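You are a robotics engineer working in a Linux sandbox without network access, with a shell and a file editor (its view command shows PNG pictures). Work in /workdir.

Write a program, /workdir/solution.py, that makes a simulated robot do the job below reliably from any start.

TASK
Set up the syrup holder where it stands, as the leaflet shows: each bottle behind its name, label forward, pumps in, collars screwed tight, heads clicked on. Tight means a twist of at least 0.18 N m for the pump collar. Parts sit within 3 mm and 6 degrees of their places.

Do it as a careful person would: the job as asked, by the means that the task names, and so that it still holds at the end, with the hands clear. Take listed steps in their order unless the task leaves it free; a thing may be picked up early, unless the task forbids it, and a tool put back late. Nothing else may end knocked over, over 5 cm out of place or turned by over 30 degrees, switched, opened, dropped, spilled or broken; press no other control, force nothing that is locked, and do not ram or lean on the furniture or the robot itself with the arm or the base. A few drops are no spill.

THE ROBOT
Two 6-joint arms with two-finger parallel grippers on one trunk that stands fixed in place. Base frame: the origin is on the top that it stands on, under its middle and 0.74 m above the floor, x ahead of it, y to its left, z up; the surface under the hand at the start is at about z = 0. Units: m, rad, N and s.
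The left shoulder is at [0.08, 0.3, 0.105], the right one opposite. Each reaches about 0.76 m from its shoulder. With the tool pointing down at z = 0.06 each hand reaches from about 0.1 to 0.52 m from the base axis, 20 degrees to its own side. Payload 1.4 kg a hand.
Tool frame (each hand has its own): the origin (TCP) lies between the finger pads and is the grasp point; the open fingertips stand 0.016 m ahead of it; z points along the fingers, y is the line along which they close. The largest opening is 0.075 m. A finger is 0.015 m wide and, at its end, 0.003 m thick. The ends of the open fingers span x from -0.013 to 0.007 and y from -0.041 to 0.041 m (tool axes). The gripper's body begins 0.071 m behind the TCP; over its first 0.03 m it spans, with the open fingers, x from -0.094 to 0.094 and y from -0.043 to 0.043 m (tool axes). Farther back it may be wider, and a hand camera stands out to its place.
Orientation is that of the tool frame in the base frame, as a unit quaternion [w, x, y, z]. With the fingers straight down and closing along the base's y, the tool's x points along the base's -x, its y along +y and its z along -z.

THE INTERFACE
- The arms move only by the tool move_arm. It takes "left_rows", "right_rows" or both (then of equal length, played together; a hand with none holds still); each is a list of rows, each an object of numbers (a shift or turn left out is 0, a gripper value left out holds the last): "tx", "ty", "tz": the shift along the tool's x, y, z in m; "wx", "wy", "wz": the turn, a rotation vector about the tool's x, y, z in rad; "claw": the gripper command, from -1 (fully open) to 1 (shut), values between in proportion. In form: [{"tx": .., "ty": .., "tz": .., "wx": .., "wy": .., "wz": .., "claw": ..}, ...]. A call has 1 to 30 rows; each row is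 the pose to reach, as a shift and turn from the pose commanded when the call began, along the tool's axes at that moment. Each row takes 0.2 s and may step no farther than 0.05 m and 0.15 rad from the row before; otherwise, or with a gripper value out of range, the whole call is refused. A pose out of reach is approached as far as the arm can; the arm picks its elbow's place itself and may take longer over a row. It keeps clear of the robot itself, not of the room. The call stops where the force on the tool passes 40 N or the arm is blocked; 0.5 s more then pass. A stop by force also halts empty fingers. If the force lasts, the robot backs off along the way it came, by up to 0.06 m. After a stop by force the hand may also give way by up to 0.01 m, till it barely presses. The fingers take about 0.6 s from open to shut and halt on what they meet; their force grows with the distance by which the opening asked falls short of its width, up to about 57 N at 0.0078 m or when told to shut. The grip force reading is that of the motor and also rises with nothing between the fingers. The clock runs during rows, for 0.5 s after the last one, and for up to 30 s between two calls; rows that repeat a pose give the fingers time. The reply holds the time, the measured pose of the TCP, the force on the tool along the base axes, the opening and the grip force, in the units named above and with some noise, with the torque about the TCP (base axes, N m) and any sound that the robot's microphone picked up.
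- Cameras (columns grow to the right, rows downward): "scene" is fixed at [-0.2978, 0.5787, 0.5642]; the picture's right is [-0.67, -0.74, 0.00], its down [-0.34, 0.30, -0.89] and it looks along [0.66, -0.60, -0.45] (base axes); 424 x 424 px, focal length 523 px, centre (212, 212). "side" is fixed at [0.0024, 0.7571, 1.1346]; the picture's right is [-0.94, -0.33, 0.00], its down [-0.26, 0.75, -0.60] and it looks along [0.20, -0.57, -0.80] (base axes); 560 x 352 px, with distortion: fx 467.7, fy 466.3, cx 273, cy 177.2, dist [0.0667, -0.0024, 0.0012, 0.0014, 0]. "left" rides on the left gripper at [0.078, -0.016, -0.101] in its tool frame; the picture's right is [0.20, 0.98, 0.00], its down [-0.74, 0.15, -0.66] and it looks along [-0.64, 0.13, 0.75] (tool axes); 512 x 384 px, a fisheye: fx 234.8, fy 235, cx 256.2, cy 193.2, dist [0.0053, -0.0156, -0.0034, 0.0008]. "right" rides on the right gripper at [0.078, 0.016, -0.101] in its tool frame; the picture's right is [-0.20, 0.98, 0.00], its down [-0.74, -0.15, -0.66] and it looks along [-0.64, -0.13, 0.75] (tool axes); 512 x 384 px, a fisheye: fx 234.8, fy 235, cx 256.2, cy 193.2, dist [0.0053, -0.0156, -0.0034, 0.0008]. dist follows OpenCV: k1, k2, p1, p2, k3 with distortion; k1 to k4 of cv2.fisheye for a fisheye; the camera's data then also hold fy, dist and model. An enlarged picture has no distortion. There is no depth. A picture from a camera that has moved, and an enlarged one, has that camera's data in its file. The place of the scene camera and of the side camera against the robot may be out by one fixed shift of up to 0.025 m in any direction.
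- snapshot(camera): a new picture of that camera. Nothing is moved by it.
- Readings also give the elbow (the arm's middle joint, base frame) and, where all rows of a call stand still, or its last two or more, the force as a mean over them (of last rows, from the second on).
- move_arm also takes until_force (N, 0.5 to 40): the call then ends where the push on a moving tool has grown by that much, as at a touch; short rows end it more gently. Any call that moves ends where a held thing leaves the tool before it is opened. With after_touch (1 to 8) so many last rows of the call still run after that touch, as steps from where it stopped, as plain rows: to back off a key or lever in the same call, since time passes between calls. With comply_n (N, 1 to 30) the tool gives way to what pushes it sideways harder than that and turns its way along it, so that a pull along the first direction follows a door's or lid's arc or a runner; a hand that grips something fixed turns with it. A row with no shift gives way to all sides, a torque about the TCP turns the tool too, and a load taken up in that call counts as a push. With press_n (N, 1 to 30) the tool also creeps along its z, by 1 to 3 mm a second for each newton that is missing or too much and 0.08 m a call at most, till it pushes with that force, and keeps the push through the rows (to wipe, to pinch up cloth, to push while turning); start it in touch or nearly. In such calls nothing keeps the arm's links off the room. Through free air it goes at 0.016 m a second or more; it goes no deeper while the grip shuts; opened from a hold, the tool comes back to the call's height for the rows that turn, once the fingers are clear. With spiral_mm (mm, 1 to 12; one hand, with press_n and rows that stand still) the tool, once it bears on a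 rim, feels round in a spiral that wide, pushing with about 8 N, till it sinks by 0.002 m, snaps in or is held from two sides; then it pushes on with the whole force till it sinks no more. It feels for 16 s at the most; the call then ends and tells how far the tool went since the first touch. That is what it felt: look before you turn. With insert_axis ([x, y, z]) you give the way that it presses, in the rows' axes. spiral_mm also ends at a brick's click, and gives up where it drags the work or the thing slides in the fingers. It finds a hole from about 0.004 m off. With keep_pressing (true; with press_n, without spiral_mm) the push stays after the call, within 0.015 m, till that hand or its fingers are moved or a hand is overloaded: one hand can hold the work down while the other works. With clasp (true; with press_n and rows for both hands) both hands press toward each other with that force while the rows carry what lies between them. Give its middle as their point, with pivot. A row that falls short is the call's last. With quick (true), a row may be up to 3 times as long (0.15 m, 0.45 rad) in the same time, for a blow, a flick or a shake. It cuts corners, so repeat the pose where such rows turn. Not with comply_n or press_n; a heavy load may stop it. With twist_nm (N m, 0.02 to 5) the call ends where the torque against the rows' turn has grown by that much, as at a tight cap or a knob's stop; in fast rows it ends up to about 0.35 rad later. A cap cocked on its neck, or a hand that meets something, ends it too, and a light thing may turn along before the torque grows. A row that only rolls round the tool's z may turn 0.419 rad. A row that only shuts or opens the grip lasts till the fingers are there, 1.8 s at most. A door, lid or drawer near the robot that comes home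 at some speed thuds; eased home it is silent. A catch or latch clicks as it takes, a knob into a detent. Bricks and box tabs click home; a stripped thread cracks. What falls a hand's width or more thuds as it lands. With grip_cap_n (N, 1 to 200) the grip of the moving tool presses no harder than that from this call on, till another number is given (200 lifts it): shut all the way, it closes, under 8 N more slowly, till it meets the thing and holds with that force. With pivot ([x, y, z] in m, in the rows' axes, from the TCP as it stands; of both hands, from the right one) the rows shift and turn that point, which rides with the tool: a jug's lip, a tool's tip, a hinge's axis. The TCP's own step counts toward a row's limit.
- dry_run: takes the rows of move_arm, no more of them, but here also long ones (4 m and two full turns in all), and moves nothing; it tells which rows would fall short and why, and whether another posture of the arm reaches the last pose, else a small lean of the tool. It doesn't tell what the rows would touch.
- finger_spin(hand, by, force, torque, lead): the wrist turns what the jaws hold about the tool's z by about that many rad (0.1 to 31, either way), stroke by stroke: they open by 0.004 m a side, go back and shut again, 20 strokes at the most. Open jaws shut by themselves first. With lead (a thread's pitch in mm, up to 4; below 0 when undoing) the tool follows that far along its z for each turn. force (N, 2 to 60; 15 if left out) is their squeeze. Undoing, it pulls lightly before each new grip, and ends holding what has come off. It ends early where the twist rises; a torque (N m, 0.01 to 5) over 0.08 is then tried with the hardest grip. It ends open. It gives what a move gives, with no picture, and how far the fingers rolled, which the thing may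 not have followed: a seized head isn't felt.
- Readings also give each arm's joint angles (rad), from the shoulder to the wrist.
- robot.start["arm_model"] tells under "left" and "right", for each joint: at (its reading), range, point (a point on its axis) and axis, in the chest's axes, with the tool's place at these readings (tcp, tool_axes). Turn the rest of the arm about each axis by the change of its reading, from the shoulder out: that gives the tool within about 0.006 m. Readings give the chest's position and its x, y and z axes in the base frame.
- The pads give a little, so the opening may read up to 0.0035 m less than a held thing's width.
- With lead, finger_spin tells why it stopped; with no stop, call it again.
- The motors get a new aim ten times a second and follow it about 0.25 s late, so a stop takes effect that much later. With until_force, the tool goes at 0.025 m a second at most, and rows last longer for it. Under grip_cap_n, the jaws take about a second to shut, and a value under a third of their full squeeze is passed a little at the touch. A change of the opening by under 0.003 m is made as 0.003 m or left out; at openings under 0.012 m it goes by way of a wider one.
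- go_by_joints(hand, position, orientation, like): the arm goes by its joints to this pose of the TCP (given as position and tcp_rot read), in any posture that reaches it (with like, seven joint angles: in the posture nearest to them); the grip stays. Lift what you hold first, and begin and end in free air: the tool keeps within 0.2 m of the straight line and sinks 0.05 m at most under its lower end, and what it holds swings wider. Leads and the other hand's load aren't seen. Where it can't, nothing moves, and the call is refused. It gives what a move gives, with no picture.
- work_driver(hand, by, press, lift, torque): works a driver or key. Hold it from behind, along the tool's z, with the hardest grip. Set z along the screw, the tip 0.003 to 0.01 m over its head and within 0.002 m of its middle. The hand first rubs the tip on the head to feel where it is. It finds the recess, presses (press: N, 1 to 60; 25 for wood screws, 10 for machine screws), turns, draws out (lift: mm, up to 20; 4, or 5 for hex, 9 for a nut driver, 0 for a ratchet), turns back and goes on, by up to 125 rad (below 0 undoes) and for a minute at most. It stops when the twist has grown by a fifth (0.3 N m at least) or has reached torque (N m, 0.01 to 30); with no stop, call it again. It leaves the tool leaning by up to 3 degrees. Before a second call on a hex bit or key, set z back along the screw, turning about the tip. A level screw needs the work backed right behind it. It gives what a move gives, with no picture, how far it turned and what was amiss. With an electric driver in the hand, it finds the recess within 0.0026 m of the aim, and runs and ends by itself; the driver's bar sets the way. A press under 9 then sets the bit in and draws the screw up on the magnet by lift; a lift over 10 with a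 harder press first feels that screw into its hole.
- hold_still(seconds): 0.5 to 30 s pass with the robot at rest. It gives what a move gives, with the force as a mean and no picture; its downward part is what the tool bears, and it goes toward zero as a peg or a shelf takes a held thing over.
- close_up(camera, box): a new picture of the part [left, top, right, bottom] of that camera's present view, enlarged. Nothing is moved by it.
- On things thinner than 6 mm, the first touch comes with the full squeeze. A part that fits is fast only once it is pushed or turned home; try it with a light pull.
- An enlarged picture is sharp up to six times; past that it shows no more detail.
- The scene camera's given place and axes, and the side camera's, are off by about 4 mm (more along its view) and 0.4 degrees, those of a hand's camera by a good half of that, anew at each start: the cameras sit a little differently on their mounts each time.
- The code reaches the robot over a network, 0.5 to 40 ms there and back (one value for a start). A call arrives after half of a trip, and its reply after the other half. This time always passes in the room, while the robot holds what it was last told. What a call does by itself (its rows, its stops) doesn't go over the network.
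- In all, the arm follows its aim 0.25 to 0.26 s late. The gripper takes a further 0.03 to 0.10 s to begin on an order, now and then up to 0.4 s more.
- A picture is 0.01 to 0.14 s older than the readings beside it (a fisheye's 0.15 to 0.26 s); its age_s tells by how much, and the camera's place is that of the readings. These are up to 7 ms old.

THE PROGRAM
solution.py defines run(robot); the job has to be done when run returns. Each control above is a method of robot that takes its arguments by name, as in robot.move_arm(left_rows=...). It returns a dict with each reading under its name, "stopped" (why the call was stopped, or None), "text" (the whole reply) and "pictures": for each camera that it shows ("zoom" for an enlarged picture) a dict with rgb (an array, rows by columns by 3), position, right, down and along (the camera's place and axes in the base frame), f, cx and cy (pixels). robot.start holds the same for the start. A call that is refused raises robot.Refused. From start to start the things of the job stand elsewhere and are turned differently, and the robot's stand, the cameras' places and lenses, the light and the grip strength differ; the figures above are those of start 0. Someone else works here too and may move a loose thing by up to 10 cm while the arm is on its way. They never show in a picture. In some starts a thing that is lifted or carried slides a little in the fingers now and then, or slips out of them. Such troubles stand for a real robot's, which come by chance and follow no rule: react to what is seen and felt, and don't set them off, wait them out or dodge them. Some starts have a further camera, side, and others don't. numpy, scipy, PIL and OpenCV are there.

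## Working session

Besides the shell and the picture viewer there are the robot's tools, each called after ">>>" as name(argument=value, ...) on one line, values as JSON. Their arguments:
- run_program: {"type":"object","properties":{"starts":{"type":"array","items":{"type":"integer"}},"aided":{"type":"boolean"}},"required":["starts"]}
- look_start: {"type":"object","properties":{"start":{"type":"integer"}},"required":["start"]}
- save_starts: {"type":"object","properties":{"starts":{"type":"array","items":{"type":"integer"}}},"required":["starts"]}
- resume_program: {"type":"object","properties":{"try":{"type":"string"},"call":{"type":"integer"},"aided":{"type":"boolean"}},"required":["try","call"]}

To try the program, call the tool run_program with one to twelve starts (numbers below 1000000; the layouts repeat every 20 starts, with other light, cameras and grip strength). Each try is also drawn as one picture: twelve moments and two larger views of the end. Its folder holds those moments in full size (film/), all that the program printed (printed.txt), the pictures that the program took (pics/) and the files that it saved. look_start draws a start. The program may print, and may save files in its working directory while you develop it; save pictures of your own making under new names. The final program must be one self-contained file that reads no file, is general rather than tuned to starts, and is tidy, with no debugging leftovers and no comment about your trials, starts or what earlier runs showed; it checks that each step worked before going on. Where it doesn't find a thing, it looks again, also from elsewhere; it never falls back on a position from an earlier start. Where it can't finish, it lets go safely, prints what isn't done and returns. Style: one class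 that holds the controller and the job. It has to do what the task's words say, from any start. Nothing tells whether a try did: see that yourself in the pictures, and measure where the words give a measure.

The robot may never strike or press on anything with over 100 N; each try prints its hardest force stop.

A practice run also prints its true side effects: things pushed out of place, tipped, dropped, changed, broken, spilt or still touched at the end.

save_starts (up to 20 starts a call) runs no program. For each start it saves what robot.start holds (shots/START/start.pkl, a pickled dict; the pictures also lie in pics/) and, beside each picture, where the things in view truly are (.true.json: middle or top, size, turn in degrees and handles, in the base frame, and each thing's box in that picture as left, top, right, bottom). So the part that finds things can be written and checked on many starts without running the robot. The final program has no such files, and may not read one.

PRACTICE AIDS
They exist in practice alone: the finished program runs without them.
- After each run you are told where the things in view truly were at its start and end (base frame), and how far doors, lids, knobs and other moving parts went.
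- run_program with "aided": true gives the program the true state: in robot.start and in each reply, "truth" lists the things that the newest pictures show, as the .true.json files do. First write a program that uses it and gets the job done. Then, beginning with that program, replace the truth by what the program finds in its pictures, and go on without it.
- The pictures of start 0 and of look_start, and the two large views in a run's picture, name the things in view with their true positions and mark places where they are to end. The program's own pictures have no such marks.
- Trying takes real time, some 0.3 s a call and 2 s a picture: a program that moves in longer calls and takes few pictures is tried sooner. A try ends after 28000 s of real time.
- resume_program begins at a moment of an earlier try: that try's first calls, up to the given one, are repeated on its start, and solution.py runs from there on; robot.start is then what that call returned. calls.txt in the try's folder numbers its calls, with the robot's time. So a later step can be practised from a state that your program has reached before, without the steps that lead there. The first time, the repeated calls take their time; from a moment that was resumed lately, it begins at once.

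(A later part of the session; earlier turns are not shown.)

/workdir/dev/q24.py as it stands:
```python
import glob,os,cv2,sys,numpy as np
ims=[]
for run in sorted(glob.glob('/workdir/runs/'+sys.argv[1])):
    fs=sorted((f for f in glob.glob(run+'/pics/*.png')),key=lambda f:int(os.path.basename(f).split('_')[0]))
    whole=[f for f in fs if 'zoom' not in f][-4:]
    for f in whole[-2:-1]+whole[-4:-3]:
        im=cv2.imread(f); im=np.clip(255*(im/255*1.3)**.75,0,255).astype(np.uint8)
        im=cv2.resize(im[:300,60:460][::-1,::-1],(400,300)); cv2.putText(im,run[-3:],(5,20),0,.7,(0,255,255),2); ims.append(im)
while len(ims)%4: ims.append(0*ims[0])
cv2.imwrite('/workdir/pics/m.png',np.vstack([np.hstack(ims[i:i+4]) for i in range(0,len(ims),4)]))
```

View /workdir/pics/m.png

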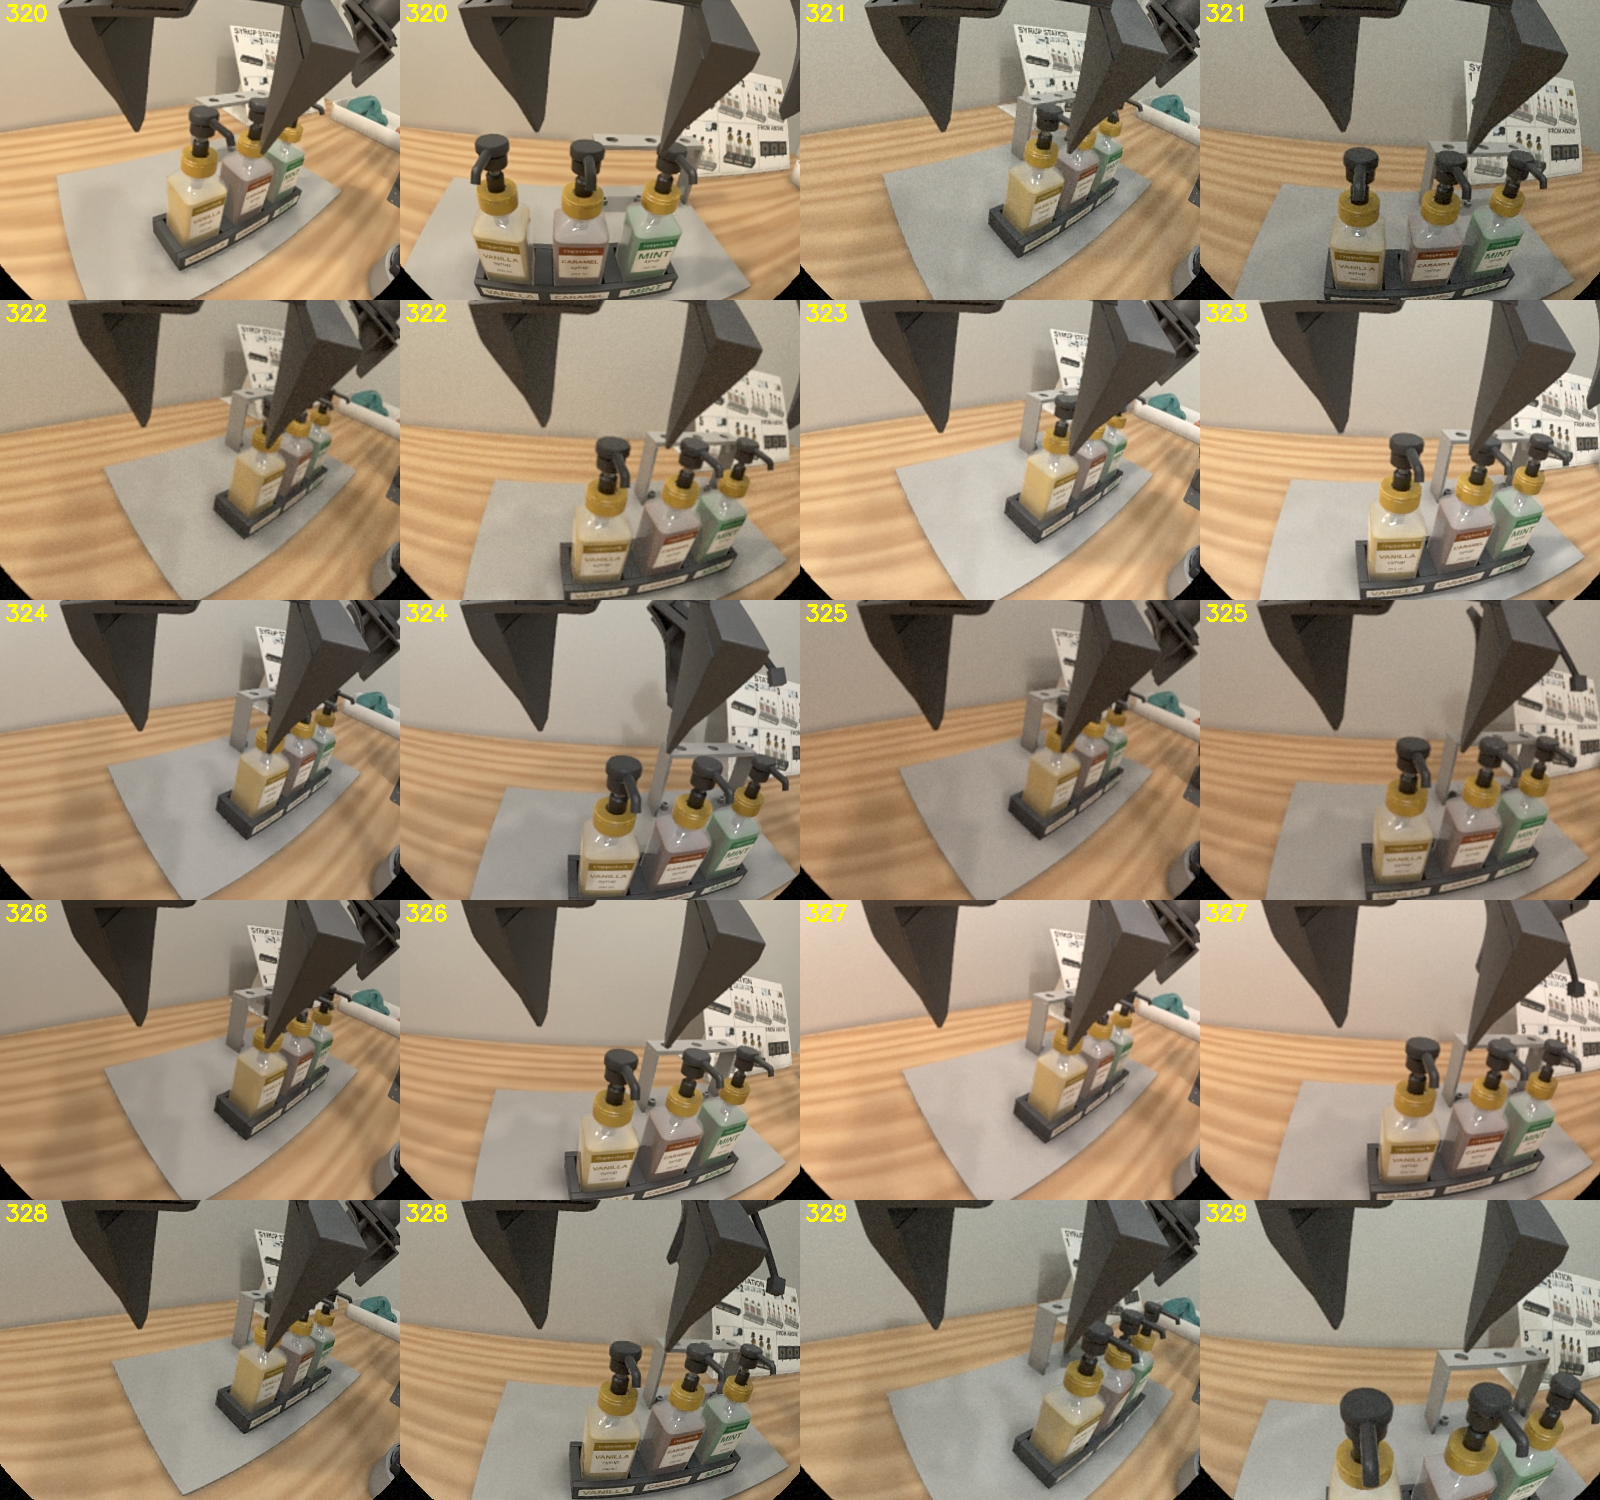

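>>> run_program(starts=[330,331,332,333,334,335,336,337,338,339])

```text
start 330: the program ran to its end; ended at 980 s after 687 calls; force stops 0; side effects: none; picture: runs/046_start330/film.png
truly, at the start (base frame, m): vanilla syrup bottle middle [0.434, 0.135, 0.073], turned 165.0 degrees; syrup pump middle [0.425, -0.012, 0.094], turned -90.0 degrees; caramel syrup bottle middle [0.42, 0.064, 0.073], turned -90.0 degrees; syrup pump middle [0.425, -0.077, 0.094], turned -90.0 degrees; mint syrup bottle middle [0.42, 0.24, 0.073], turned -90.0 degrees; syrup pump middle [0.425, -0.142, 0.094], turned -90.0 degrees; pump collar middle [0.223, 0.235, 0.017], turned 90.0 degrees; pump head middle [0.226, -0.117, 0.019], turned -154.0 degrees; pump collar middle [0.291, 0.235, 0.017], turned 90.0 degrees; pump head middle [0.282, -0.136, 0.019], turned 0.0 degrees; pump collar middle [0.353, 0.235, 0.017], turned 90.0 degrees; pump head middle [0.344, -0.136, 0.019], turned 0.0 degrees; syrup leaflet middle [0.563, -0.441, 0.133], turned -90.0 degrees; small drying board middle [0.335, 0.05, 0.067], turned -90.0 degrees; syrup holder middle [0.265, 0.05, 0.025], turned -90.0 degrees; teal t-shirt middle [0.306, -0.687, 0.037], its own corners (two of the hem, then the upper outer ends) [[0.29, -0.705, 0.005], [0.299, -0.654, 0.006], [0.27, -0.599, 0.005], [0.356, -0.732, 0.005]], the middle of its top edge [0.303, -0.659, 0.068], 18% lying open
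truly, at the end (base frame, m): vanilla syrup bottle middle [0.265, 0.125, 0.081], turned -93.0 degrees; syrup pump middle [0.266, 0.125, 0.106], turned -103.0 degrees; caramel syrup bottle middle [0.266, 0.05, 0.081], turned -92.0 degrees; syrup pump middle [0.266, -0.024, 0.106], turned -88.0 degrees; mint syrup bottle middle [0.265, -0.025, 0.081], turned -93.0 degrees; syrup pump middle [0.266, 0.05, 0.106], turned -102.0 degrees; pump collar middle [0.265, -0.025, 0.143], turned 111.0 degrees; pump head middle [0.25, 0.05, 0.186], turned -91.0 degrees; pump collar middle [0.266, 0.05, 0.143], turned 104.0 degrees; pump head middle [0.25, 0.125, 0.186], turned -92.0 degrees; pump collar middle [0.265, 0.125, 0.143], turned 77.0 degrees; pump head middle [0.25, -0.024, 0.186], turned -90.0 degrees; syrup leaflet middle [0.563, -0.441, 0.133], turned -90.0 degrees; syrup holder middle [0.265, 0.05, 0.025], turned -90.0 degrees; small drying board middle [0.335, 0.05, 0.067], turned -90.0 degrees; teal t-shirt middle [0.306, -0.687, 0.037], its own corners (two of the hem, then the upper outer ends) [[0.29, -0.705, 0.005], [0.299, -0.654, 0.006], [0.27, -0.599, 0.005], [0.356, -0.732, 0.005]], the middle of its top edge [0.303, -0.659, 0.068], 18% lying open

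start 331: the program ran to its end; ended at 1026 s after 778 calls; force stops 0; side effects: none; picture: runs/046_start331/film.png
truly, at the start (base frame, m): vanilla syrup bottle middle [0.42, 0.102, 0.073], turned -90.0 degrees; syrup pump middle [0.425, -0.062, 0.094], turned -90.0 degrees; caramel syrup bottle middle [0.42, 0.014, 0.073], turned -90.0 degrees; syrup pump middle [0.425, -0.127, 0.094], turned -90.0 degrees; mint syrup bottle middle [0.42, 0.19, 0.073], turned -90.0 degrees; syrup pump middle [0.425, -0.192, 0.094], turned -90.0 degrees; pump collar middle [0.205, 0.175, 0.017], turned 137.0 degrees; pump head middle [0.22, -0.186, 0.019], turned 0.0 degrees; pump collar middle [0.291, 0.185, 0.017], turned 90.0 degrees; pump head middle [0.282, -0.186, 0.019], turned 0.0 degrees; pump collar middle [0.354, 0.174, 0.017], turned -124.0 degrees; pump head middle [0.344, -0.186, 0.019], turned 0.0 degrees; syrup leaflet middle [0.571, -0.482, 0.133], turned -92.0 degrees; small drying board middle [0.335, 0.0, 0.067], turned -90.0 degrees; syrup holder middle [0.265, 0.0, 0.025], turned -90.0 degrees; yellow bar cloth middle [0.321, 0.699, 0.023], its own corners [[0.331, 0.802, 0.012], [0.331, 0.694, 0.005], [0.335, 0.575, 0.038], [0.234, 0.734, 0.005]], 33% lying open
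truly, at the end (base frame, m): vanilla syrup bottle middle [0.266, 0.075, 0.081], turned -92.0 degrees; syrup pump middle [0.265, -0.075, 0.106], turned -86.0 degrees; caramel syrup bottle middle [0.266, 0.0, 0.081], turned -92.0 degrees; syrup pump middle [0.265, 0.075, 0.106], turned -54.0 degrees; mint syrup bottle middle [0.265, -0.075, 0.081], turned -92.0 degrees; syrup pump middle [0.265, 0.0, 0.106], turned -55.0 degrees; pump collar middle [0.265, -0.075, 0.143], turned 59.0 degrees; pump head middle [0.25, 0.076, 0.186], turned -92.0 degrees; pump collar middle [0.266, 0.0, 0.143], turned 109.0 degrees; pump head middle [0.25, 0.0, 0.186], turned -92.0 degrees; pump collar middle [0.266, 0.075, 0.143], turned -145.0 degrees; pump head middle [0.25, -0.075, 0.186], turned -89.0 degrees; syrup holder middle [0.265, 0.0, 0.025], turned -90.0 degrees; syrup leaflet middle [0.571, -0.482, 0.133], turned -92.0 degrees; small drying board middle [0.335, 0.0, 0.067], turned -90.0 degrees; teal t-shirt middle [0.306, -0.737, 0.037], its own corners (two of the hem, then the upper outer ends) [[0.29, -0.755, 0.005], [0.299, -0.704, 0.006], [0.27, -0.649, 0.005], [0.356, -0.782, 0.005]], the middle of its top edge [0.303, -0.709, 0.068], 18% lying open
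Trouble: the caramel slipped out.

start 332: the program ran to its end; ended at 936 s after 680 calls; force stops 0; side effects: none; picture: runs/046_start332/film.png
truly, at the start (base frame, m): vanilla syrup bottle middle [0.42, 0.102, 0.073], turned -90.0 degrees; syrup pump middle [0.425, -0.062, 0.094], turned -90.0 degrees; caramel syrup bottle middle [0.42, 0.014, 0.073], turned -90.0 degrees; syrup pump middle [0.425, -0.127, 0.094], turned -90.0 degrees; mint syrup bottle middle [0.42, 0.19, 0.073], turned -90.0 degrees; syrup pump middle [0.425, -0.192, 0.094], turned -90.0 degrees; pump collar middle [0.223, 0.185, 0.017], turned 90.0 degrees; pump head middle [0.22, -0.186, 0.019], turned 0.0 degrees; pump collar middle [0.291, 0.185, 0.017], turned 90.0 degrees; pump head middle [0.282, -0.186, 0.019], turned 0.0 degrees; pump collar middle [0.349, 0.205, 0.017], turned -119.0 degrees; pump head middle [0.344, -0.186, 0.019], turned 0.0 degrees; syrup leaflet middle [0.593, -0.48, 0.133], turned -92.0 degrees; small drying board middle [0.335, 0.0, 0.067], turned -90.0 degrees; syrup holder middle [0.265, 0.0, 0.025], turned -90.0 degrees; yellow bar cloth middle [0.321, 0.699, 0.023], its own corners [[0.331, 0.802, 0.012], [0.331, 0.694, 0.005], [0.335, 0.575, 0.038], [0.234, 0.734, 0.005]], 33% lying open
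truly, at the end (base frame, m): vanilla syrup bottle middle [0.266, 0.075, 0.081], turned -91.0 degrees; syrup pump middle [0.265, -0.074, 0.106], turned -85.0 degrees; caramel syrup bottle middle [0.266, 0.0, 0.081], turned -91.0 degrees; syrup pump middle [0.266, 0.075, 0.106], turned -67.0 degrees; mint syrup bottle middle [0.265, -0.074, 0.081], turned -92.0 degrees; syrup pump middle [0.266, 0.0, 0.106], turned -105.0 degrees; pump collar middle [0.265, -0.074, 0.143], turned 142.0 degrees; pump head middle [0.251, 0.075, 0.186], turned -91.0 degrees; pump collar middle [0.266, 0.0, 0.143], turned 98.0 degrees; pump head middle [0.251, 0.001, 0.186], turned -91.0 degrees; pump collar middle [0.266, 0.075, 0.143], turned -138.0 degrees; pump head middle [0.25, -0.074, 0.186], turned -91.0 degrees; syrup leaflet middle [0.593, -0.48, 0.133], turned -92.0 degrees; small drying board middle [0.335, 0.0, 0.067], turned -90.0 degrees; syrup holder middle [0.265, 0.0, 0.025], turned -90.0 degrees; yellow bar cloth middle [0.321, 0.699, 0.023], its own corners [[0.331, 0.802, 0.012], [0.331, 0.694, 0.005], [0.335, 0.575, 0.038], [0.234, 0.734, 0.005]], 33% lying open

start 333: the program ran to its end; ended at 926 s after 662 calls; force stops 0; side effects: none; picture: runs/046_start333/film.png
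truly, at the start (base frame, m): vanilla syrup bottle middle [0.42, 0.102, 0.073], turned -90.0 degrees; syrup pump middle [0.425, -0.062, 0.094], turned -90.0 degrees; caramel syrup bottle middle [0.42, 0.014, 0.073], turned -90.0 degrees; syrup pump middle [0.425, -0.127, 0.094], turned -90.0 degrees; mint syrup bottle middle [0.423, 0.208, 0.073], turned 8.0 degrees; syrup pump middle [0.425, -0.192, 0.094], turned -90.0 degrees; pump collar middle [0.208, 0.195, 0.017], turned 149.0 degrees; pump head middle [0.22, -0.186, 0.019], turned 0.0 degrees; pump collar middle [0.291, 0.185, 0.017], turned 90.0 degrees; pump head middle [0.282, -0.186, 0.019], turned 0.0 degrees; pump collar middle [0.353, 0.185, 0.017], turned 90.0 degrees; pump head middle [0.344, -0.186, 0.019], turned 0.0 degrees; syrup leaflet middle [0.575, -0.478, 0.133], turned -91.0 degrees; small drying board middle [0.335, 0.0, 0.067], turned -90.0 degrees; syrup holder middle [0.265, 0.0, 0.025], turned -90.0 degrees; yellow bar cloth middle [0.321, 0.699, 0.023], its own corners [[0.331, 0.802, 0.012], [0.331, 0.694, 0.005], [0.335, 0.575, 0.038], [0.234, 0.734, 0.005]], 33% lying open
truly, at the end (base frame, m): vanilla syrup bottle middle [0.266, 0.075, 0.081], turned -92.0 degrees; syrup pump middle [0.265, -0.075, 0.106], turned -64.0 degrees; caramel syrup bottle middle [0.265, 0.0, 0.081], turned -92.0 degrees; syrup pump middle [0.265, 0.001, 0.106], turned -103.0 degrees; mint syrup bottle middle [0.265, -0.075, 0.081], turned -92.0 degrees; syrup pump middle [0.265, 0.075, 0.106], turned -104.0 degrees; pump collar middle [0.265, -0.075, 0.143], turned -163.0 degrees; pump head middle [0.25, 0.075, 0.186], turned -91.0 degrees; pump collar middle [0.265, 0.0, 0.143], turned 87.0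 degrees; pump head middle [0.25, 0.001, 0.186], turned -91.0 degrees; pump collar middle [0.266, 0.075, 0.143], turned 76.0 degrees; pump head middle [0.249, -0.075, 0.186], turned -91.0 degrees; syrup leaflet middle [0.575, -0.478, 0.133], turned -91.0 degrees; small drying board middle [0.335, 0.0, 0.067], turned -90.0 degrees; syrup holder middle [0.265, 0.0, 0.025], turned -90.0 degrees; yellow bar cloth middle [0.321, 0.699, 0.023], its own corners [[0.331, 0.802, 0.012], [0.331, 0.694, 0.005], [0.335, 0.575, 0.038], [0.234, 0.734, 0.005]], 33% lying open

start 334: the program ran to its end; ended at 964 s after 666 calls; force stops 0; side effects: none; picture: runs/046_start334/film.png
truly, at the start (base frame, m): vanilla syrup bottle middle [0.42, 0.102, 0.073], turned -90.0 degrees; syrup pump middle [0.425, -0.062, 0.094], turned -90.0 degrees; caramel syrup bottle middle [0.402, -0.004, 0.073], turned 168.0 degrees; syrup pump middle [0.425, -0.127, 0.094], turned -90.0 degrees; mint syrup bottle middle [0.42, 0.19, 0.073], turned -90.0 degrees; syrup pump middle [0.425, -0.192, 0.094], turned -90.0 degrees; pump collar middle [0.205, 0.171, 0.017], turned -24.0 degrees; pump head middle [0.217, -0.171, 0.019], turned 87.0 degrees; pump collar middle [0.291, 0.185, 0.017], turned 90.0 degrees; pump head middle [0.282, -0.186, 0.019], turned 0.0 degrees; pump collar middle [0.353, 0.185, 0.017], turned 90.0 degrees; pump head middle [0.344, -0.186, 0.019], turned 0.0 degrees; syrup leaflet middle [0.561, -0.495, 0.133], turned -94.0 degrees; small drying board middle [0.335, 0.0, 0.067], turned -90.0 degrees; syrup holder middle [0.265, 0.0, 0.025], turned -90.0 degrees; yellow bar cloth middle [0.321, 0.699, 0.023], its own corners [[0.331, 0.802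, 0.012], [0.331, 0.694, 0.005], [0.335, 0.575, 0.038], [0.234, 0.734, 0.005]], 33% lying open
truly, at the end (base frame, m): vanilla syrup bottle middle [0.265, 0.075, 0.081], turned -87.0 degrees; syrup pump middle [0.265, -0.076, 0.106], turned -79.0 degrees; caramel syrup bottle middle [0.265, 0.0, 0.081], turned -93.0 degrees; syrup pump middle [0.266, 0.0, 0.106], turned -73.0 degrees; mint syrup bottle middle [0.265, -0.075, 0.081], turned -92.0 degrees; syrup pump middle [0.265, 0.075, 0.106], turned -98.0 degrees; pump collar middle [0.265, -0.075, 0.143], turned -103.0 degrees; pump head middle [0.25, 0.075, 0.186], turned -89.0 degrees; pump collar middle [0.265, 0.0, 0.143], turned 107.0 degrees; pump head middle [0.25, 0.001, 0.186], turned -92.0 degrees; pump collar middle [0.265, 0.075, 0.143], turned 82.0 degrees; pump head middle [0.25, -0.075, 0.186], turned -92.0 degrees; syrup leaflet middle [0.561, -0.495, 0.133], turned -94.0 degrees; small drying board middle [0.335, 0.0, 0.067], turned -90.0 degrees; syrup holder middle [0.265, 0.0, 0.025], turned -90.0 degrees; yellow bar cloth middle [0.321, 0.699, 0.023], its own corners [[0.331, 0.802, 0.012], [0.331, 0.694, 0.005], [0.335, 0.575, 0.038], [0.234, 0.734, 0.005]], 33% lying open

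start 335: the program ran to its end; ended at 984 s after 714 calls; force stops 0; side effects: none; picture: runs/046_start335/film.png
truly, at the start (base frame, m): vanilla syrup bottle middle [0.42, 0.102, 0.073], turned -90.0 degrees; syrup pump middle [0.425, -0.062, 0.094], turned -90.0 degrees; caramel syrup bottle middle [0.42, 0.014, 0.073], turned -90.0 degrees; syrup pump middle [0.425, -0.127, 0.094], turned -90.0 degrees; mint syrup bottle middle [0.434, 0.192, 0.073], turned 83.0 degrees; syrup pump middle [0.425, -0.192, 0.094], turned -90.0 degrees; pump collar middle [0.223, 0.185, 0.017], turned 90.0 degrees; pump head middle [0.22, -0.186, 0.019], turned 0.0 degrees; pump collar middle [0.291, 0.185, 0.017], turned 90.0 degrees; pump head middle [0.282, -0.186, 0.019], turned 0.0 degrees; pump collar middle [0.353, 0.185, 0.017], turned 90.0 degrees; pump head middle [0.344, -0.186, 0.019], turned 0.0 degrees; syrup leaflet middle [0.551, -0.466, 0.133], turned -88.0 degrees; small drying board middle [0.335, 0.0, 0.067], turned -90.0 degrees; syrup holder middle [0.265, 0.0, 0.025], turned -90.0 degrees; yellow bar cloth middle [0.321, 0.699, 0.023], its own corners [[0.331, 0.802, 0.012], [0.331, 0.694, 0.005], [0.335, 0.575, 0.038], [0.234, 0.734, 0.005]], 33% lying open
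truly, at the end (base frame, m): vanilla syrup bottle middle [0.266, 0.075, 0.081], turned -92.0 degrees; syrup pump middle [0.265, -0.075, 0.106], turned -102.0 degrees; caramel syrup bottle middle [0.266, 0.0, 0.081], turned -92.0 degrees; syrup pump middle [0.266, 0.075, 0.106], turned -88.0 degrees; mint syrup bottle middle [0.265, -0.075, 0.081], turned -91.0 degrees; syrup pump middle [0.266, -0.001, 0.106], turned -62.0 degrees; pump collar middle [0.265, -0.075, 0.143], turned 146.0 degrees; pump head middle [0.251, 0.076, 0.186], turned -91.0 degrees; pump collar middle [0.266, 0.0, 0.143], turned 101.0 degrees; pump head middle [0.251, 0.0, 0.186], turned -92.0 degrees; pump collar middle [0.266, 0.075, 0.143], turned 76.0 degrees; pump head middle [0.25, -0.075, 0.186], turned -89.0 degrees; syrup leaflet middle [0.551, -0.466, 0.133], turned -88.0 degrees; syrup holder middle [0.265, 0.0, 0.025], turned -90.0 degrees; small drying board middle [0.335, 0.0, 0.067], turned -90.0 degrees; yellow bar cloth middle [0.321, 0.699, 0.023], its own corners [[0.331, 0.802, 0.012], [0.331, 0.694, 0.005], [0.335, 0.575, 0.038], [0.234, 0.734, 0.005]], 33% lying open

start 336: the program ran to its end; ended at 912 s after 644 calls; force stops 0; side effects: none; picture: runs/046_start336/film.png
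truly, at the start (base frame, m): vanilla syrup bottle middle [0.427, 0.108, 0.073], turned -81.0 degrees; syrup pump middle [0.425, -0.062, 0.094], turned -90.0 degrees; caramel syrup bottle middle [0.42, 0.014, 0.073], turned -90.0 degrees; syrup pump middle [0.425, -0.127, 0.094], turned -90.0 degrees; mint syrup bottle middle [0.436, 0.202, 0.073], turned -96.0 degrees; syrup pump middle [0.425, -0.192, 0.094], turned -90.0 degrees; pump collar middle [0.223, 0.185, 0.017], turned 90.0 degrees; pump head middle [0.22, -0.186, 0.019], turned 0.0 degrees; pump collar middle [0.294, 0.203, 0.017], turned -147.0 degrees; pump head middle [0.282, -0.186, 0.019], turned 0.0 degrees; pump collar middle [0.353, 0.185, 0.017], turned 90.0 degrees; pump head middle [0.344, -0.186, 0.019], turned 0.0 degrees; syrup leaflet middle [0.564, -0.478, 0.133], turned -93.0 degrees; small drying board middle [0.335, 0.0, 0.067], turned -90.0 degrees; syrup holder middle [0.265, 0.0, 0.025], turned -90.0 degrees; yellow bar cloth middle [0.321, 0.699, 0.023], its own corners [[0.331, 0.802, 0.012], [0.331, 0.694, 0.005], [0.335, 0.575, 0.038], [0.234, 0.734, 0.005]], 33% lying open
truly, at the end (base frame, m): vanilla syrup bottle middle [0.265, 0.075, 0.081], turned -92.0 degrees; syrup pump middle [0.265, -0.075, 0.106], turned -105.0 degrees; caramel syrup bottle middle [0.265, 0.001, 0.081], turned -92.0 degrees; syrup pump middle [0.264, 0.001, 0.106], turned -54.0 degrees; mint syrup bottle middle [0.265, -0.075, 0.081], turned -92.0 degrees; syrup pump middle [0.266, 0.075, 0.106], turned -115.0 degrees; pump collar middle [0.265, -0.075, 0.143], turned 19.0 degrees; pump head middle [0.25, 0.075, 0.186], turned -91.0 degrees; pump collar middle [0.265, 0.001, 0.143], turned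 160.0 degrees; pump head middle [0.249, 0.001, 0.186], turned -90.0 degrees; pump collar middle [0.265, 0.075, 0.143], turned 49.0 degrees; pump head middle [0.25, -0.074, 0.186], turned -91.0 degrees; syrup leaflet middle [0.564, -0.478, 0.133], turned -93.0 degrees; syrup holder middle [0.265, 0.0, 0.025], turned -90.0 degrees; small drying board middle [0.335, 0.0, 0.067], turned -90.0 degrees; yellow bar cloth middle [0.321, 0.699, 0.023], its own corners [[0.331, 0.802, 0.012], [0.331, 0.694, 0.005], [0.335, 0.575, 0.038], [0.234, 0.734, 0.005]], 33% lying open

start 337: the program ran to its end; ended at 988 s after 721 calls; force stops 0; side effects: none; picture: runs/046_start337/film.png
truly, at the start (base frame, m): vanilla syrup bottle middle [0.42, 0.102, 0.073], turned -90.0 degrees; syrup pump middle [0.425, -0.062, 0.094], turned -90.0 degrees; caramel syrup bottle middle [0.434, 0.022, 0.073], turned 160.0 degrees; syrup pump middle [0.425, -0.127, 0.094], turned -90.0 degrees; mint syrup bottle middle [0.42, 0.19, 0.073], turned -90.0 degrees; syrup pump middle [0.425, -0.192, 0.094], turned -90.0 degrees; pump collar middle [0.212, 0.17, 0.017], turned 71.0 degrees; pump head middle [0.202, -0.17, 0.019], turned -17.0 degrees; pump collar middle [0.291, 0.185, 0.017], turned 90.0 degrees; pump head middle [0.282, -0.186, 0.019], turned 0.0 degrees; pump collar middle [0.353, 0.185, 0.017], turned 90.0 degrees; pump head middle [0.344, -0.186, 0.019], turned 0.0 degrees; syrup leaflet middle [0.554, -0.47, 0.133], turned -88.0 degrees; small drying board middle [0.335, 0.0, 0.067], turned -90.0 degrees; syrup holder middle [0.265, 0.0, 0.025], turned -90.0 degrees; yellow bar cloth middle [0.321, 0.699, 0.023], its own corners [[0.331,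 0.802, 0.012], [0.331, 0.694, 0.005], [0.335, 0.575, 0.038], [0.234, 0.734, 0.005]], 33% lying open
truly, at the end (base frame, m): vanilla syrup bottle middle [0.266, 0.076, 0.081], turned -92.0 degrees; syrup pump middle [0.266, -0.075, 0.106], turned -105.0 degrees; caramel syrup bottle middle [0.266, 0.0, 0.081], turned -92.0 degrees; syrup pump middle [0.266, 0.075, 0.106], turned -44.0 degrees; mint syrup bottle middle [0.265, -0.075, 0.081], turned -93.0 degrees; syrup pump middle [0.266, -0.001, 0.106], turned -50.0 degrees; pump collar middle [0.265, -0.075, 0.143], turned 121.0 degrees; pump head middle [0.25, 0.076, 0.186], turned -91.0 degrees; pump collar middle [0.266, 0.0, 0.143], turned 98.0 degrees; pump head middle [0.251, 0.0, 0.186], turned -91.0 degrees; pump collar middle [0.266, 0.076, 0.143], turned 86.0 degrees; pump head middle [0.25, -0.074, 0.186], turned -91.0 degrees; syrup leaflet middle [0.554, -0.47, 0.133], turned -88.0 degrees; syrup holder middle [0.265, 0.0, 0.025], turned -90.0 degrees; small drying board middle [0.335, 0.0, 0.067], turned -90.0 degrees; yellow bar cloth middle [0.321, 0.699, 0.023], its own corners [[0.331, 0.802, 0.012], [0.331, 0.694, 0.005], [0.335, 0.575, 0.038], [0.234, 0.734, 0.005]], 33% lying open

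start 338: the program ran to its end; ended at 955 s after 686 calls; force stops 0; side effects: none; picture: runs/046_start338/film.png
truly, at the start (base frame, m): vanilla syrup bottle middle [0.42, 0.102, 0.073], turned -90.0 degrees; syrup pump middle [0.425, -0.062, 0.094], turned -90.0 degrees; caramel syrup bottle middle [0.42, 0.014, 0.073], turned -90.0 degrees; syrup pump middle [0.425, -0.127, 0.094], turned -90.0 degrees; mint syrup bottle middle [0.42, 0.19, 0.073], turned -90.0 degrees; syrup pump middle [0.425, -0.192, 0.094], turned -90.0 degrees; pump collar middle [0.223, 0.185, 0.017], turned 90.0 degrees; pump head middle [0.22, -0.186, 0.019], turned 0.0 degrees; pump collar middle [0.291, 0.185, 0.017], turned 90.0 degrees; pump head middle [0.282, -0.186, 0.019], turned 0.0 degrees; pump collar middle [0.353, 0.185, 0.017], turned 90.0 degrees; pump head middle [0.344, -0.186, 0.019], turned 0.0 degrees; syrup leaflet middle [0.589, -0.482, 0.133], turned -91.0 degrees; small drying board middle [0.335, 0.0, 0.067], turned -90.0 degrees; syrup holder middle [0.265, 0.0, 0.025], turned -90.0 degrees; yellow bar cloth middle [0.321, 0.699, 0.023], its own corners [[0.331, 0.802, 0.012], [0.331, 0.694, 0.005], [0.335, 0.575, 0.038], [0.234, 0.734, 0.005]], 33% lying open
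truly, at the end (base frame, m): vanilla syrup bottle middle [0.265, 0.075, 0.081], turned -93.0 degrees; syrup pump middle [0.266, -0.075, 0.106], turned -105.0 degrees; caramel syrup bottle middle [0.265, 0.001, 0.081], turned -92.0 degrees; syrup pump middle [0.266, 0.0, 0.106], turned -92.0 degrees; mint syrup bottle middle [0.265, -0.075, 0.081], turned -93.0 degrees; syrup pump middle [0.266, 0.075, 0.106], turned -41.0 degrees; pump collar middle [0.265, -0.075, 0.143], turned 143.0 degrees; pump head middle [0.25, 0.075, 0.186], turned -90.0 degrees; pump collar middle [0.265, 0.001, 0.143], turned 100.0 degrees; pump head middle [0.25, 0.0, 0.186], turned -91.0 degrees; pump collar middle [0.265, 0.075, 0.143], turned 69.0 degrees; pump head middle [0.25, -0.074, 0.186], turned -92.0 degrees; syrup leaflet middle [0.589, -0.482, 0.133], turned -91.0 degrees; small drying board middle [0.335, 0.0, 0.067], turned -90.0 degrees; syrup holder middle [0.265, 0.0, 0.025], turned -90.0 degrees; yellow bar cloth middle [0.321, 0.699, 0.023], its own corners [[0.331, 0.802, 0.012], [0.331, 0.694, 0.005], [0.335, 0.575, 0.038], [0.234, 0.734, 0.005]], 33% lying open

start 339: the program ran to its end; ended at 937 s after 686 calls; force stops 0; side effects: none; picture: runs/046_start339/film.png
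truly, at the start (base frame, m): vanilla syrup bottle middle [0.42, 0.102, 0.073], turned -90.0 degrees; syrup pump middle [0.425, -0.062, 0.094], turned -90.0 degrees; caramel syrup bottle middle [0.42, 0.014, 0.073], turned -90.0 degrees; syrup pump middle [0.425, -0.127, 0.094], turned -90.0 degrees; mint syrup bottle middle [0.425, 0.171, 0.073], turned 5.0 degrees; syrup pump middle [0.425, -0.192, 0.094], turned -90.0 degrees; pump collar middle [0.223, 0.185, 0.017], turned 90.0 degrees; pump head middle [0.22, -0.186, 0.019], turned 0.0 degrees; pump collar middle [0.291, 0.185, 0.017], turned 90.0 degrees; pump head middle [0.282, -0.186, 0.019], turned 0.0 degrees; pump collar middle [0.353, 0.185, 0.017], turned 90.0 degrees; pump head middle [0.344, -0.186, 0.019], turned 0.0 degrees; syrup leaflet middle [0.556, -0.499, 0.133], turned -94.0 degrees; small drying board middle [0.335, 0.0, 0.067], turned -90.0 degrees; syrup holder middle [0.265, 0.0, 0.025], turned -90.0 degrees; yellow bar cloth middle [0.321, 0.699, 0.023], its own corners [[0.331, 0.802, 0.012], [0.331, 0.694, 0.005], [0.335, 0.575, 0.038], [0.234, 0.734, 0.005]], 33% lying open
truly, at the end (base frame, m): vanilla syrup bottle middle [0.265, 0.075, 0.081], turned -93.0 degrees; syrup pump middle [0.266, -0.075, 0.106], turned -114.0 degrees; caramel syrup bottle middle [0.265, 0.0, 0.081], turned -93.0 degrees; syrup pump middle [0.266, 0.001, 0.106], turned -103.0 degrees; mint syrup bottle middle [0.265, -0.075, 0.081], turned -93.0 degrees; syrup pump middle [0.266, 0.075, 0.106], turned -31.0 degrees; pump collar middle [0.265, -0.075, 0.143], turned -1.0 degrees; pump head middle [0.25, 0.076, 0.186], turned -92.0 degrees; pump collar middle [0.265, 0.0, 0.143], turned 91.0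 degrees; pump head middle [0.25, 0.001, 0.186], turned -91.0 degrees; pump collar middle [0.265, 0.075, 0.143], turned 78.0 degrees; pump head middle [0.25, -0.074, 0.186], turned -92.0 degrees; syrup leaflet middle [0.556, -0.499, 0.133], turned -94.0 degrees; syrup holder middle [0.265, 0.0, 0.025], turned -90.0 degrees; small drying board middle [0.335, 0.0, 0.067], turned -90.0 degrees; yellow bar cloth middle [0.321, 0.699, 0.023], its own corners [[0.331, 0.802, 0.012], [0.331, 0.694, 0.005], [0.335, 0.575, 0.038], [0.234, 0.734, 0.005]], 33% lying open
```

```bash
cd /workdir; for d in runs/046_start33*; do echo "== $d: $(cat $d/printed.txt | tail -5)"; done; cd dev; python q24.py '046_start33*'; ls ../runs/046_start331; head -40 ../runs/046_start331/calls.txt | cut -c1-200
```

```text
== runs/046_start330: 
== runs/046_start331: Trouble: the caramel slipped out.
== runs/046_start332: 
== runs/046_start333: 
== runs/046_start334: 
== runs/046_start335: 
== runs/046_start336: 
== runs/046_start337: 
== runs/046_start338: 
== runs/046_start339: 
calls.txt
film
film.png
pics
printed.txt
solution.py
1 3.3 s move_arm
2 6.4 s move_arm
3 7.4 s move_arm
4 7.4 s snapshot
5 10.3 s move_arm
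6 10.3 s snapshot
7 13.0 s move_arm
8 13.0 s snapshot
9 15.3 s move_arm
10 15.3 s snapshot
11 16.5 s move_arm
12 16.5 s snapshot
13 19.0 s move_arm
14 19.0 s snapshot
15 21.7 s move_arm
16 21.7 s snapshot
17 24.0 s move_arm
18 24.0 s snapshot
19 27.5 s move_arm
20 27.5 s snapshot
21 30.0 s move_arm
22 30.1 s snapshot
23 32.2 s move_arm
24 32.2 s snapshot
25 34.4 s move_arm
26 34.4 s snapshot
27 37.0 s move_arm
28 37.0 s snapshot
29 39.2 s move_arm
30 39.2 s snapshot
31 48.8 s move_arm
32 48.9 s snapshot
33 50.6 s close_up
34 50.9 s close_up
35 53.6 s move_arm
36 53.6 s snapshot
37 53.9 s close_up
38 54.4 s close_up
39 56.6 s move_arm
40 56.6 s snapshot
```

View /workdir/pics/m.png

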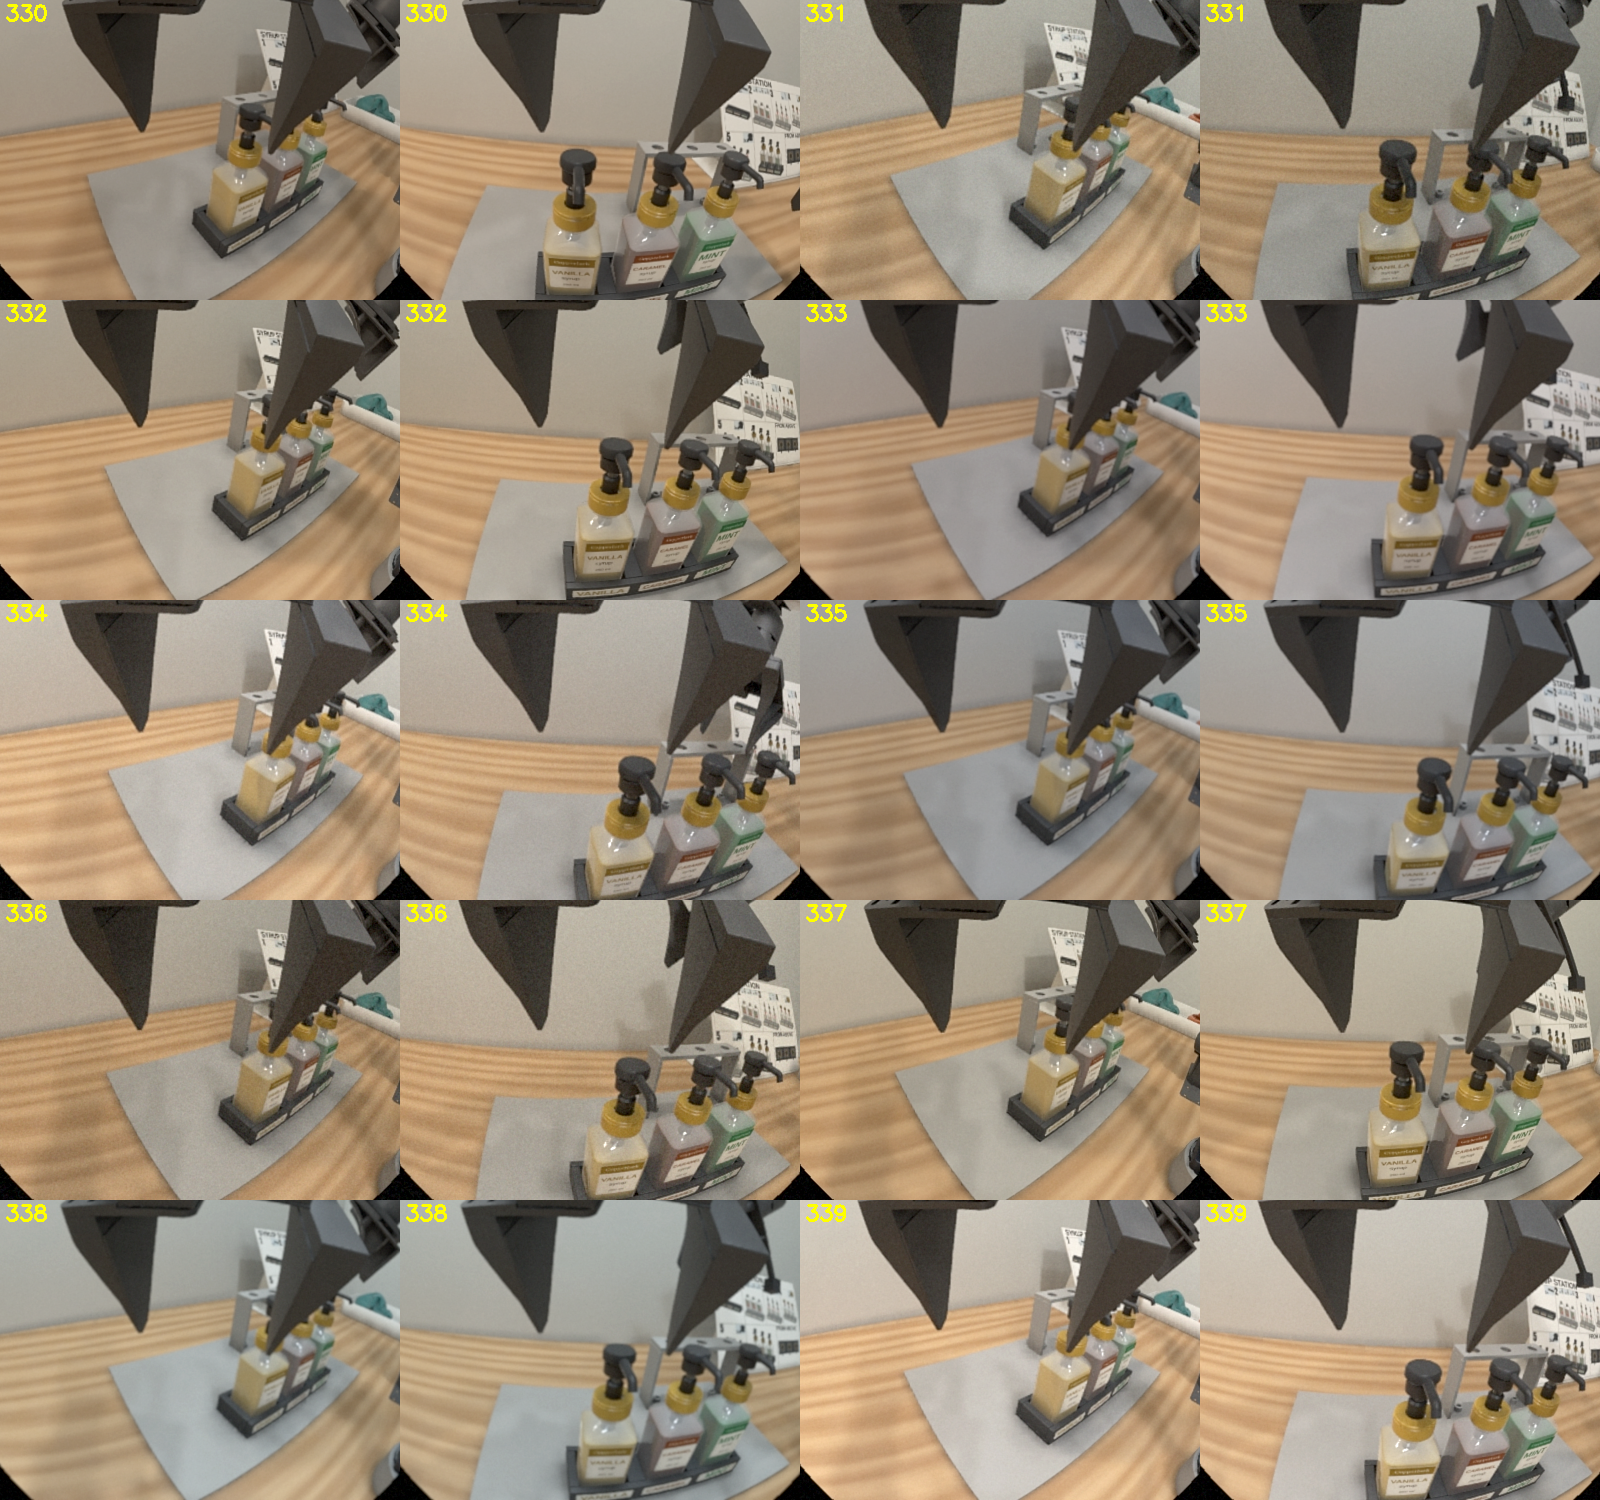

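View /workdir/runs/046_start331/film.png

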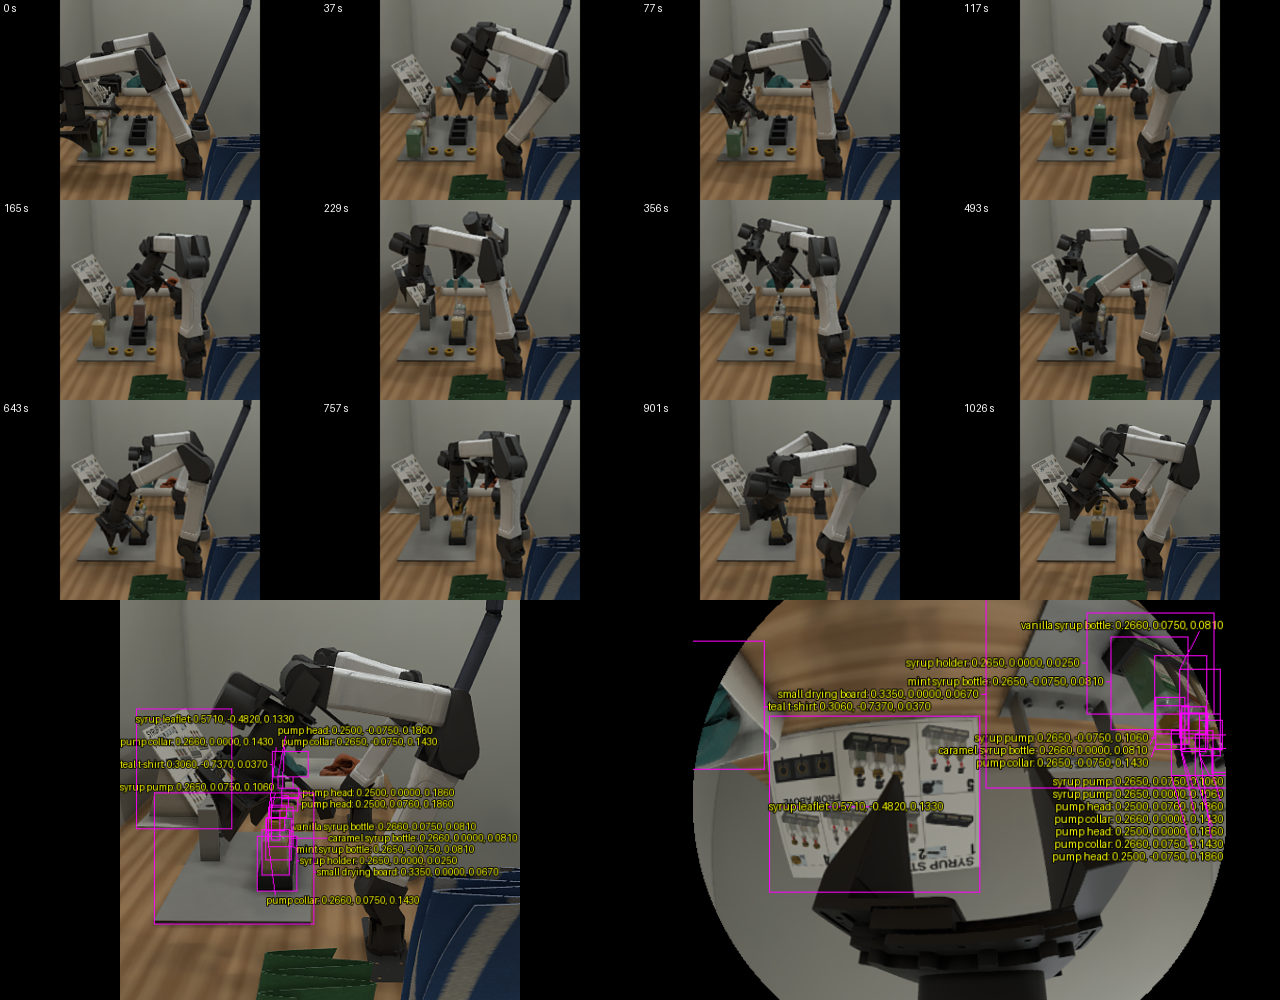

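```bash
cd /workdir; sed -n 55,150p runs/046_start331/calls.txt | tr '\n' ';' | cut -c1-2500; echo; ls runs/046_start331/pics | grep png | sed -n 15,70p | tr '\n' ' '; echo; grep -n "slipped" solution.py; cmp solution.py runs/046_start331/solution.py && echo same
```

```text
55 68.7 s move_arm;56 71.4 s move_arm;57 71.5 s snapshot;58 71.8 s close_up;59 73.5 s move_arm;60 73.5 s close_up;61 75.2 s move_arm;62 75.2 s close_up;63 76.9 s move_arm;64 78.8 s move_arm;65 78.8 s close_up;66 84.3 s move_arm;67 84.3 s snapshot;68 84.7 s snapshot;69 85.0 s close_up;70 86.6 s move_arm;71 86.6 s close_up;72 86.9 s close_up;73 88.1 s move_arm;74 88.1 s close_up;75 88.7 s close_up;76 90.5 s move_arm;77 90.5 s close_up;78 90.7 s close_up;79 92.7 s move_arm;80 92.7 s close_up;81 93.0 s close_up;82 94.7 s move_arm;83 96.4 s move_arm;84 96.5 s close_up;85 100.4 s move_arm;86 103.5 s move_arm;87 103.5 s snapshot;88 103.8 s close_up;89 105.5 s move_arm;90 105.6 s close_up;91 107.1 s move_arm;92 107.1 s close_up;93 108.8 s move_arm;94 110.8 s move_arm;95 113.8 s move_arm;96 113.8 s snapshot;97 114.1 s close_up;98 114.3 s close_up;99 117.2 s move_arm;100 117.2 s snapshot;101 117.6 s close_up;102 118.0 s close_up;103 120.0 s move_arm;104 120.0 s snapshot;105 120.3 s close_up;106 120.5 s close_up;107 123.3 s move_arm;108 123.3 s snapshot;109 123.6 s close_up;110 124.0 s close_up;111 126.8 s move_arm;112 126.8 s snapshot;113 127.1 s close_up;114 127.6 s close_up;115 129.8 s move_arm;116 129.8 s snapshot;117 130.1 s close_up;118 130.4 s close_up;119 133.4 s move_arm;120 133.4 s snapshot;121 133.9 s close_up;122 134.1 s close_up;123 137.3 s move_arm;124 137.3 s snapshot;125 137.6 s close_up;126 138.1 s close_up;127 140.3 s move_arm;128 140.3 s snapshot;129 140.6 s close_up;130 140.8 s close_up;131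 142.8 s move_arm;132 142.8 s snapshot;133 143.2 s close_up;134 143.4 s close_up;135 146.0 s move_arm;136 146.0 s snapshot;137 146.4 s close_up;138 146.6 s close_up;139 148.9 s move_arm;140 148.9 s snapshot;141 149.2 s close_up;142 149.5 s close_up;143 153.2 s move_arm;144 155.3 s move_arm;145 155.3 s snapshot;146 155.6 s close_up;147 157.3 s move_arm;148 157.3 s close_up;149 158.8 s move_arm;150 158.8 s close_up;

029_left.png 031_right.png 034_right.png 036_right.png 039_left.png 040_zoom.png 041_zoom.png 043_left.png 044_zoom.png 046_zoom.png 048_left.png 049_zoom.png 050_zoom.png 053_right.png 054_zoom.png 055_zoom.png 057_right.png 058_zoom.png 059_zoom.png 062_right.png 063_zoom.png 064_zoom.png 068_left.png 069_zoom.png 071_zoom.png 073_zoom.png 077_zoom.png 080_left.png 081_right.png 082_zoom.png 084_zoom.png 085_zoom.png 087_zoom.png 088_zoom.png 091_zoom.png 092_zoom.png 094_zoom.png 095_zoom.png 099_zoom.png 103_left.png 104_zoom.png 106_zoom.png 108_zoom.png 113_left.png 114_zoom.png 115_zoom.png 118_left.png 119_zoom.png 120_zoom.png 122_left.png 123_zoom.png 124_zoom.png 126_right.png 127_zoom.png 129_zoom.png 131_right.png 
1191:            raise RuntimeError(f"the {thing.name} slipped out")
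1205:            raise RuntimeError(f"the {thing.name} slipped out")
same
```

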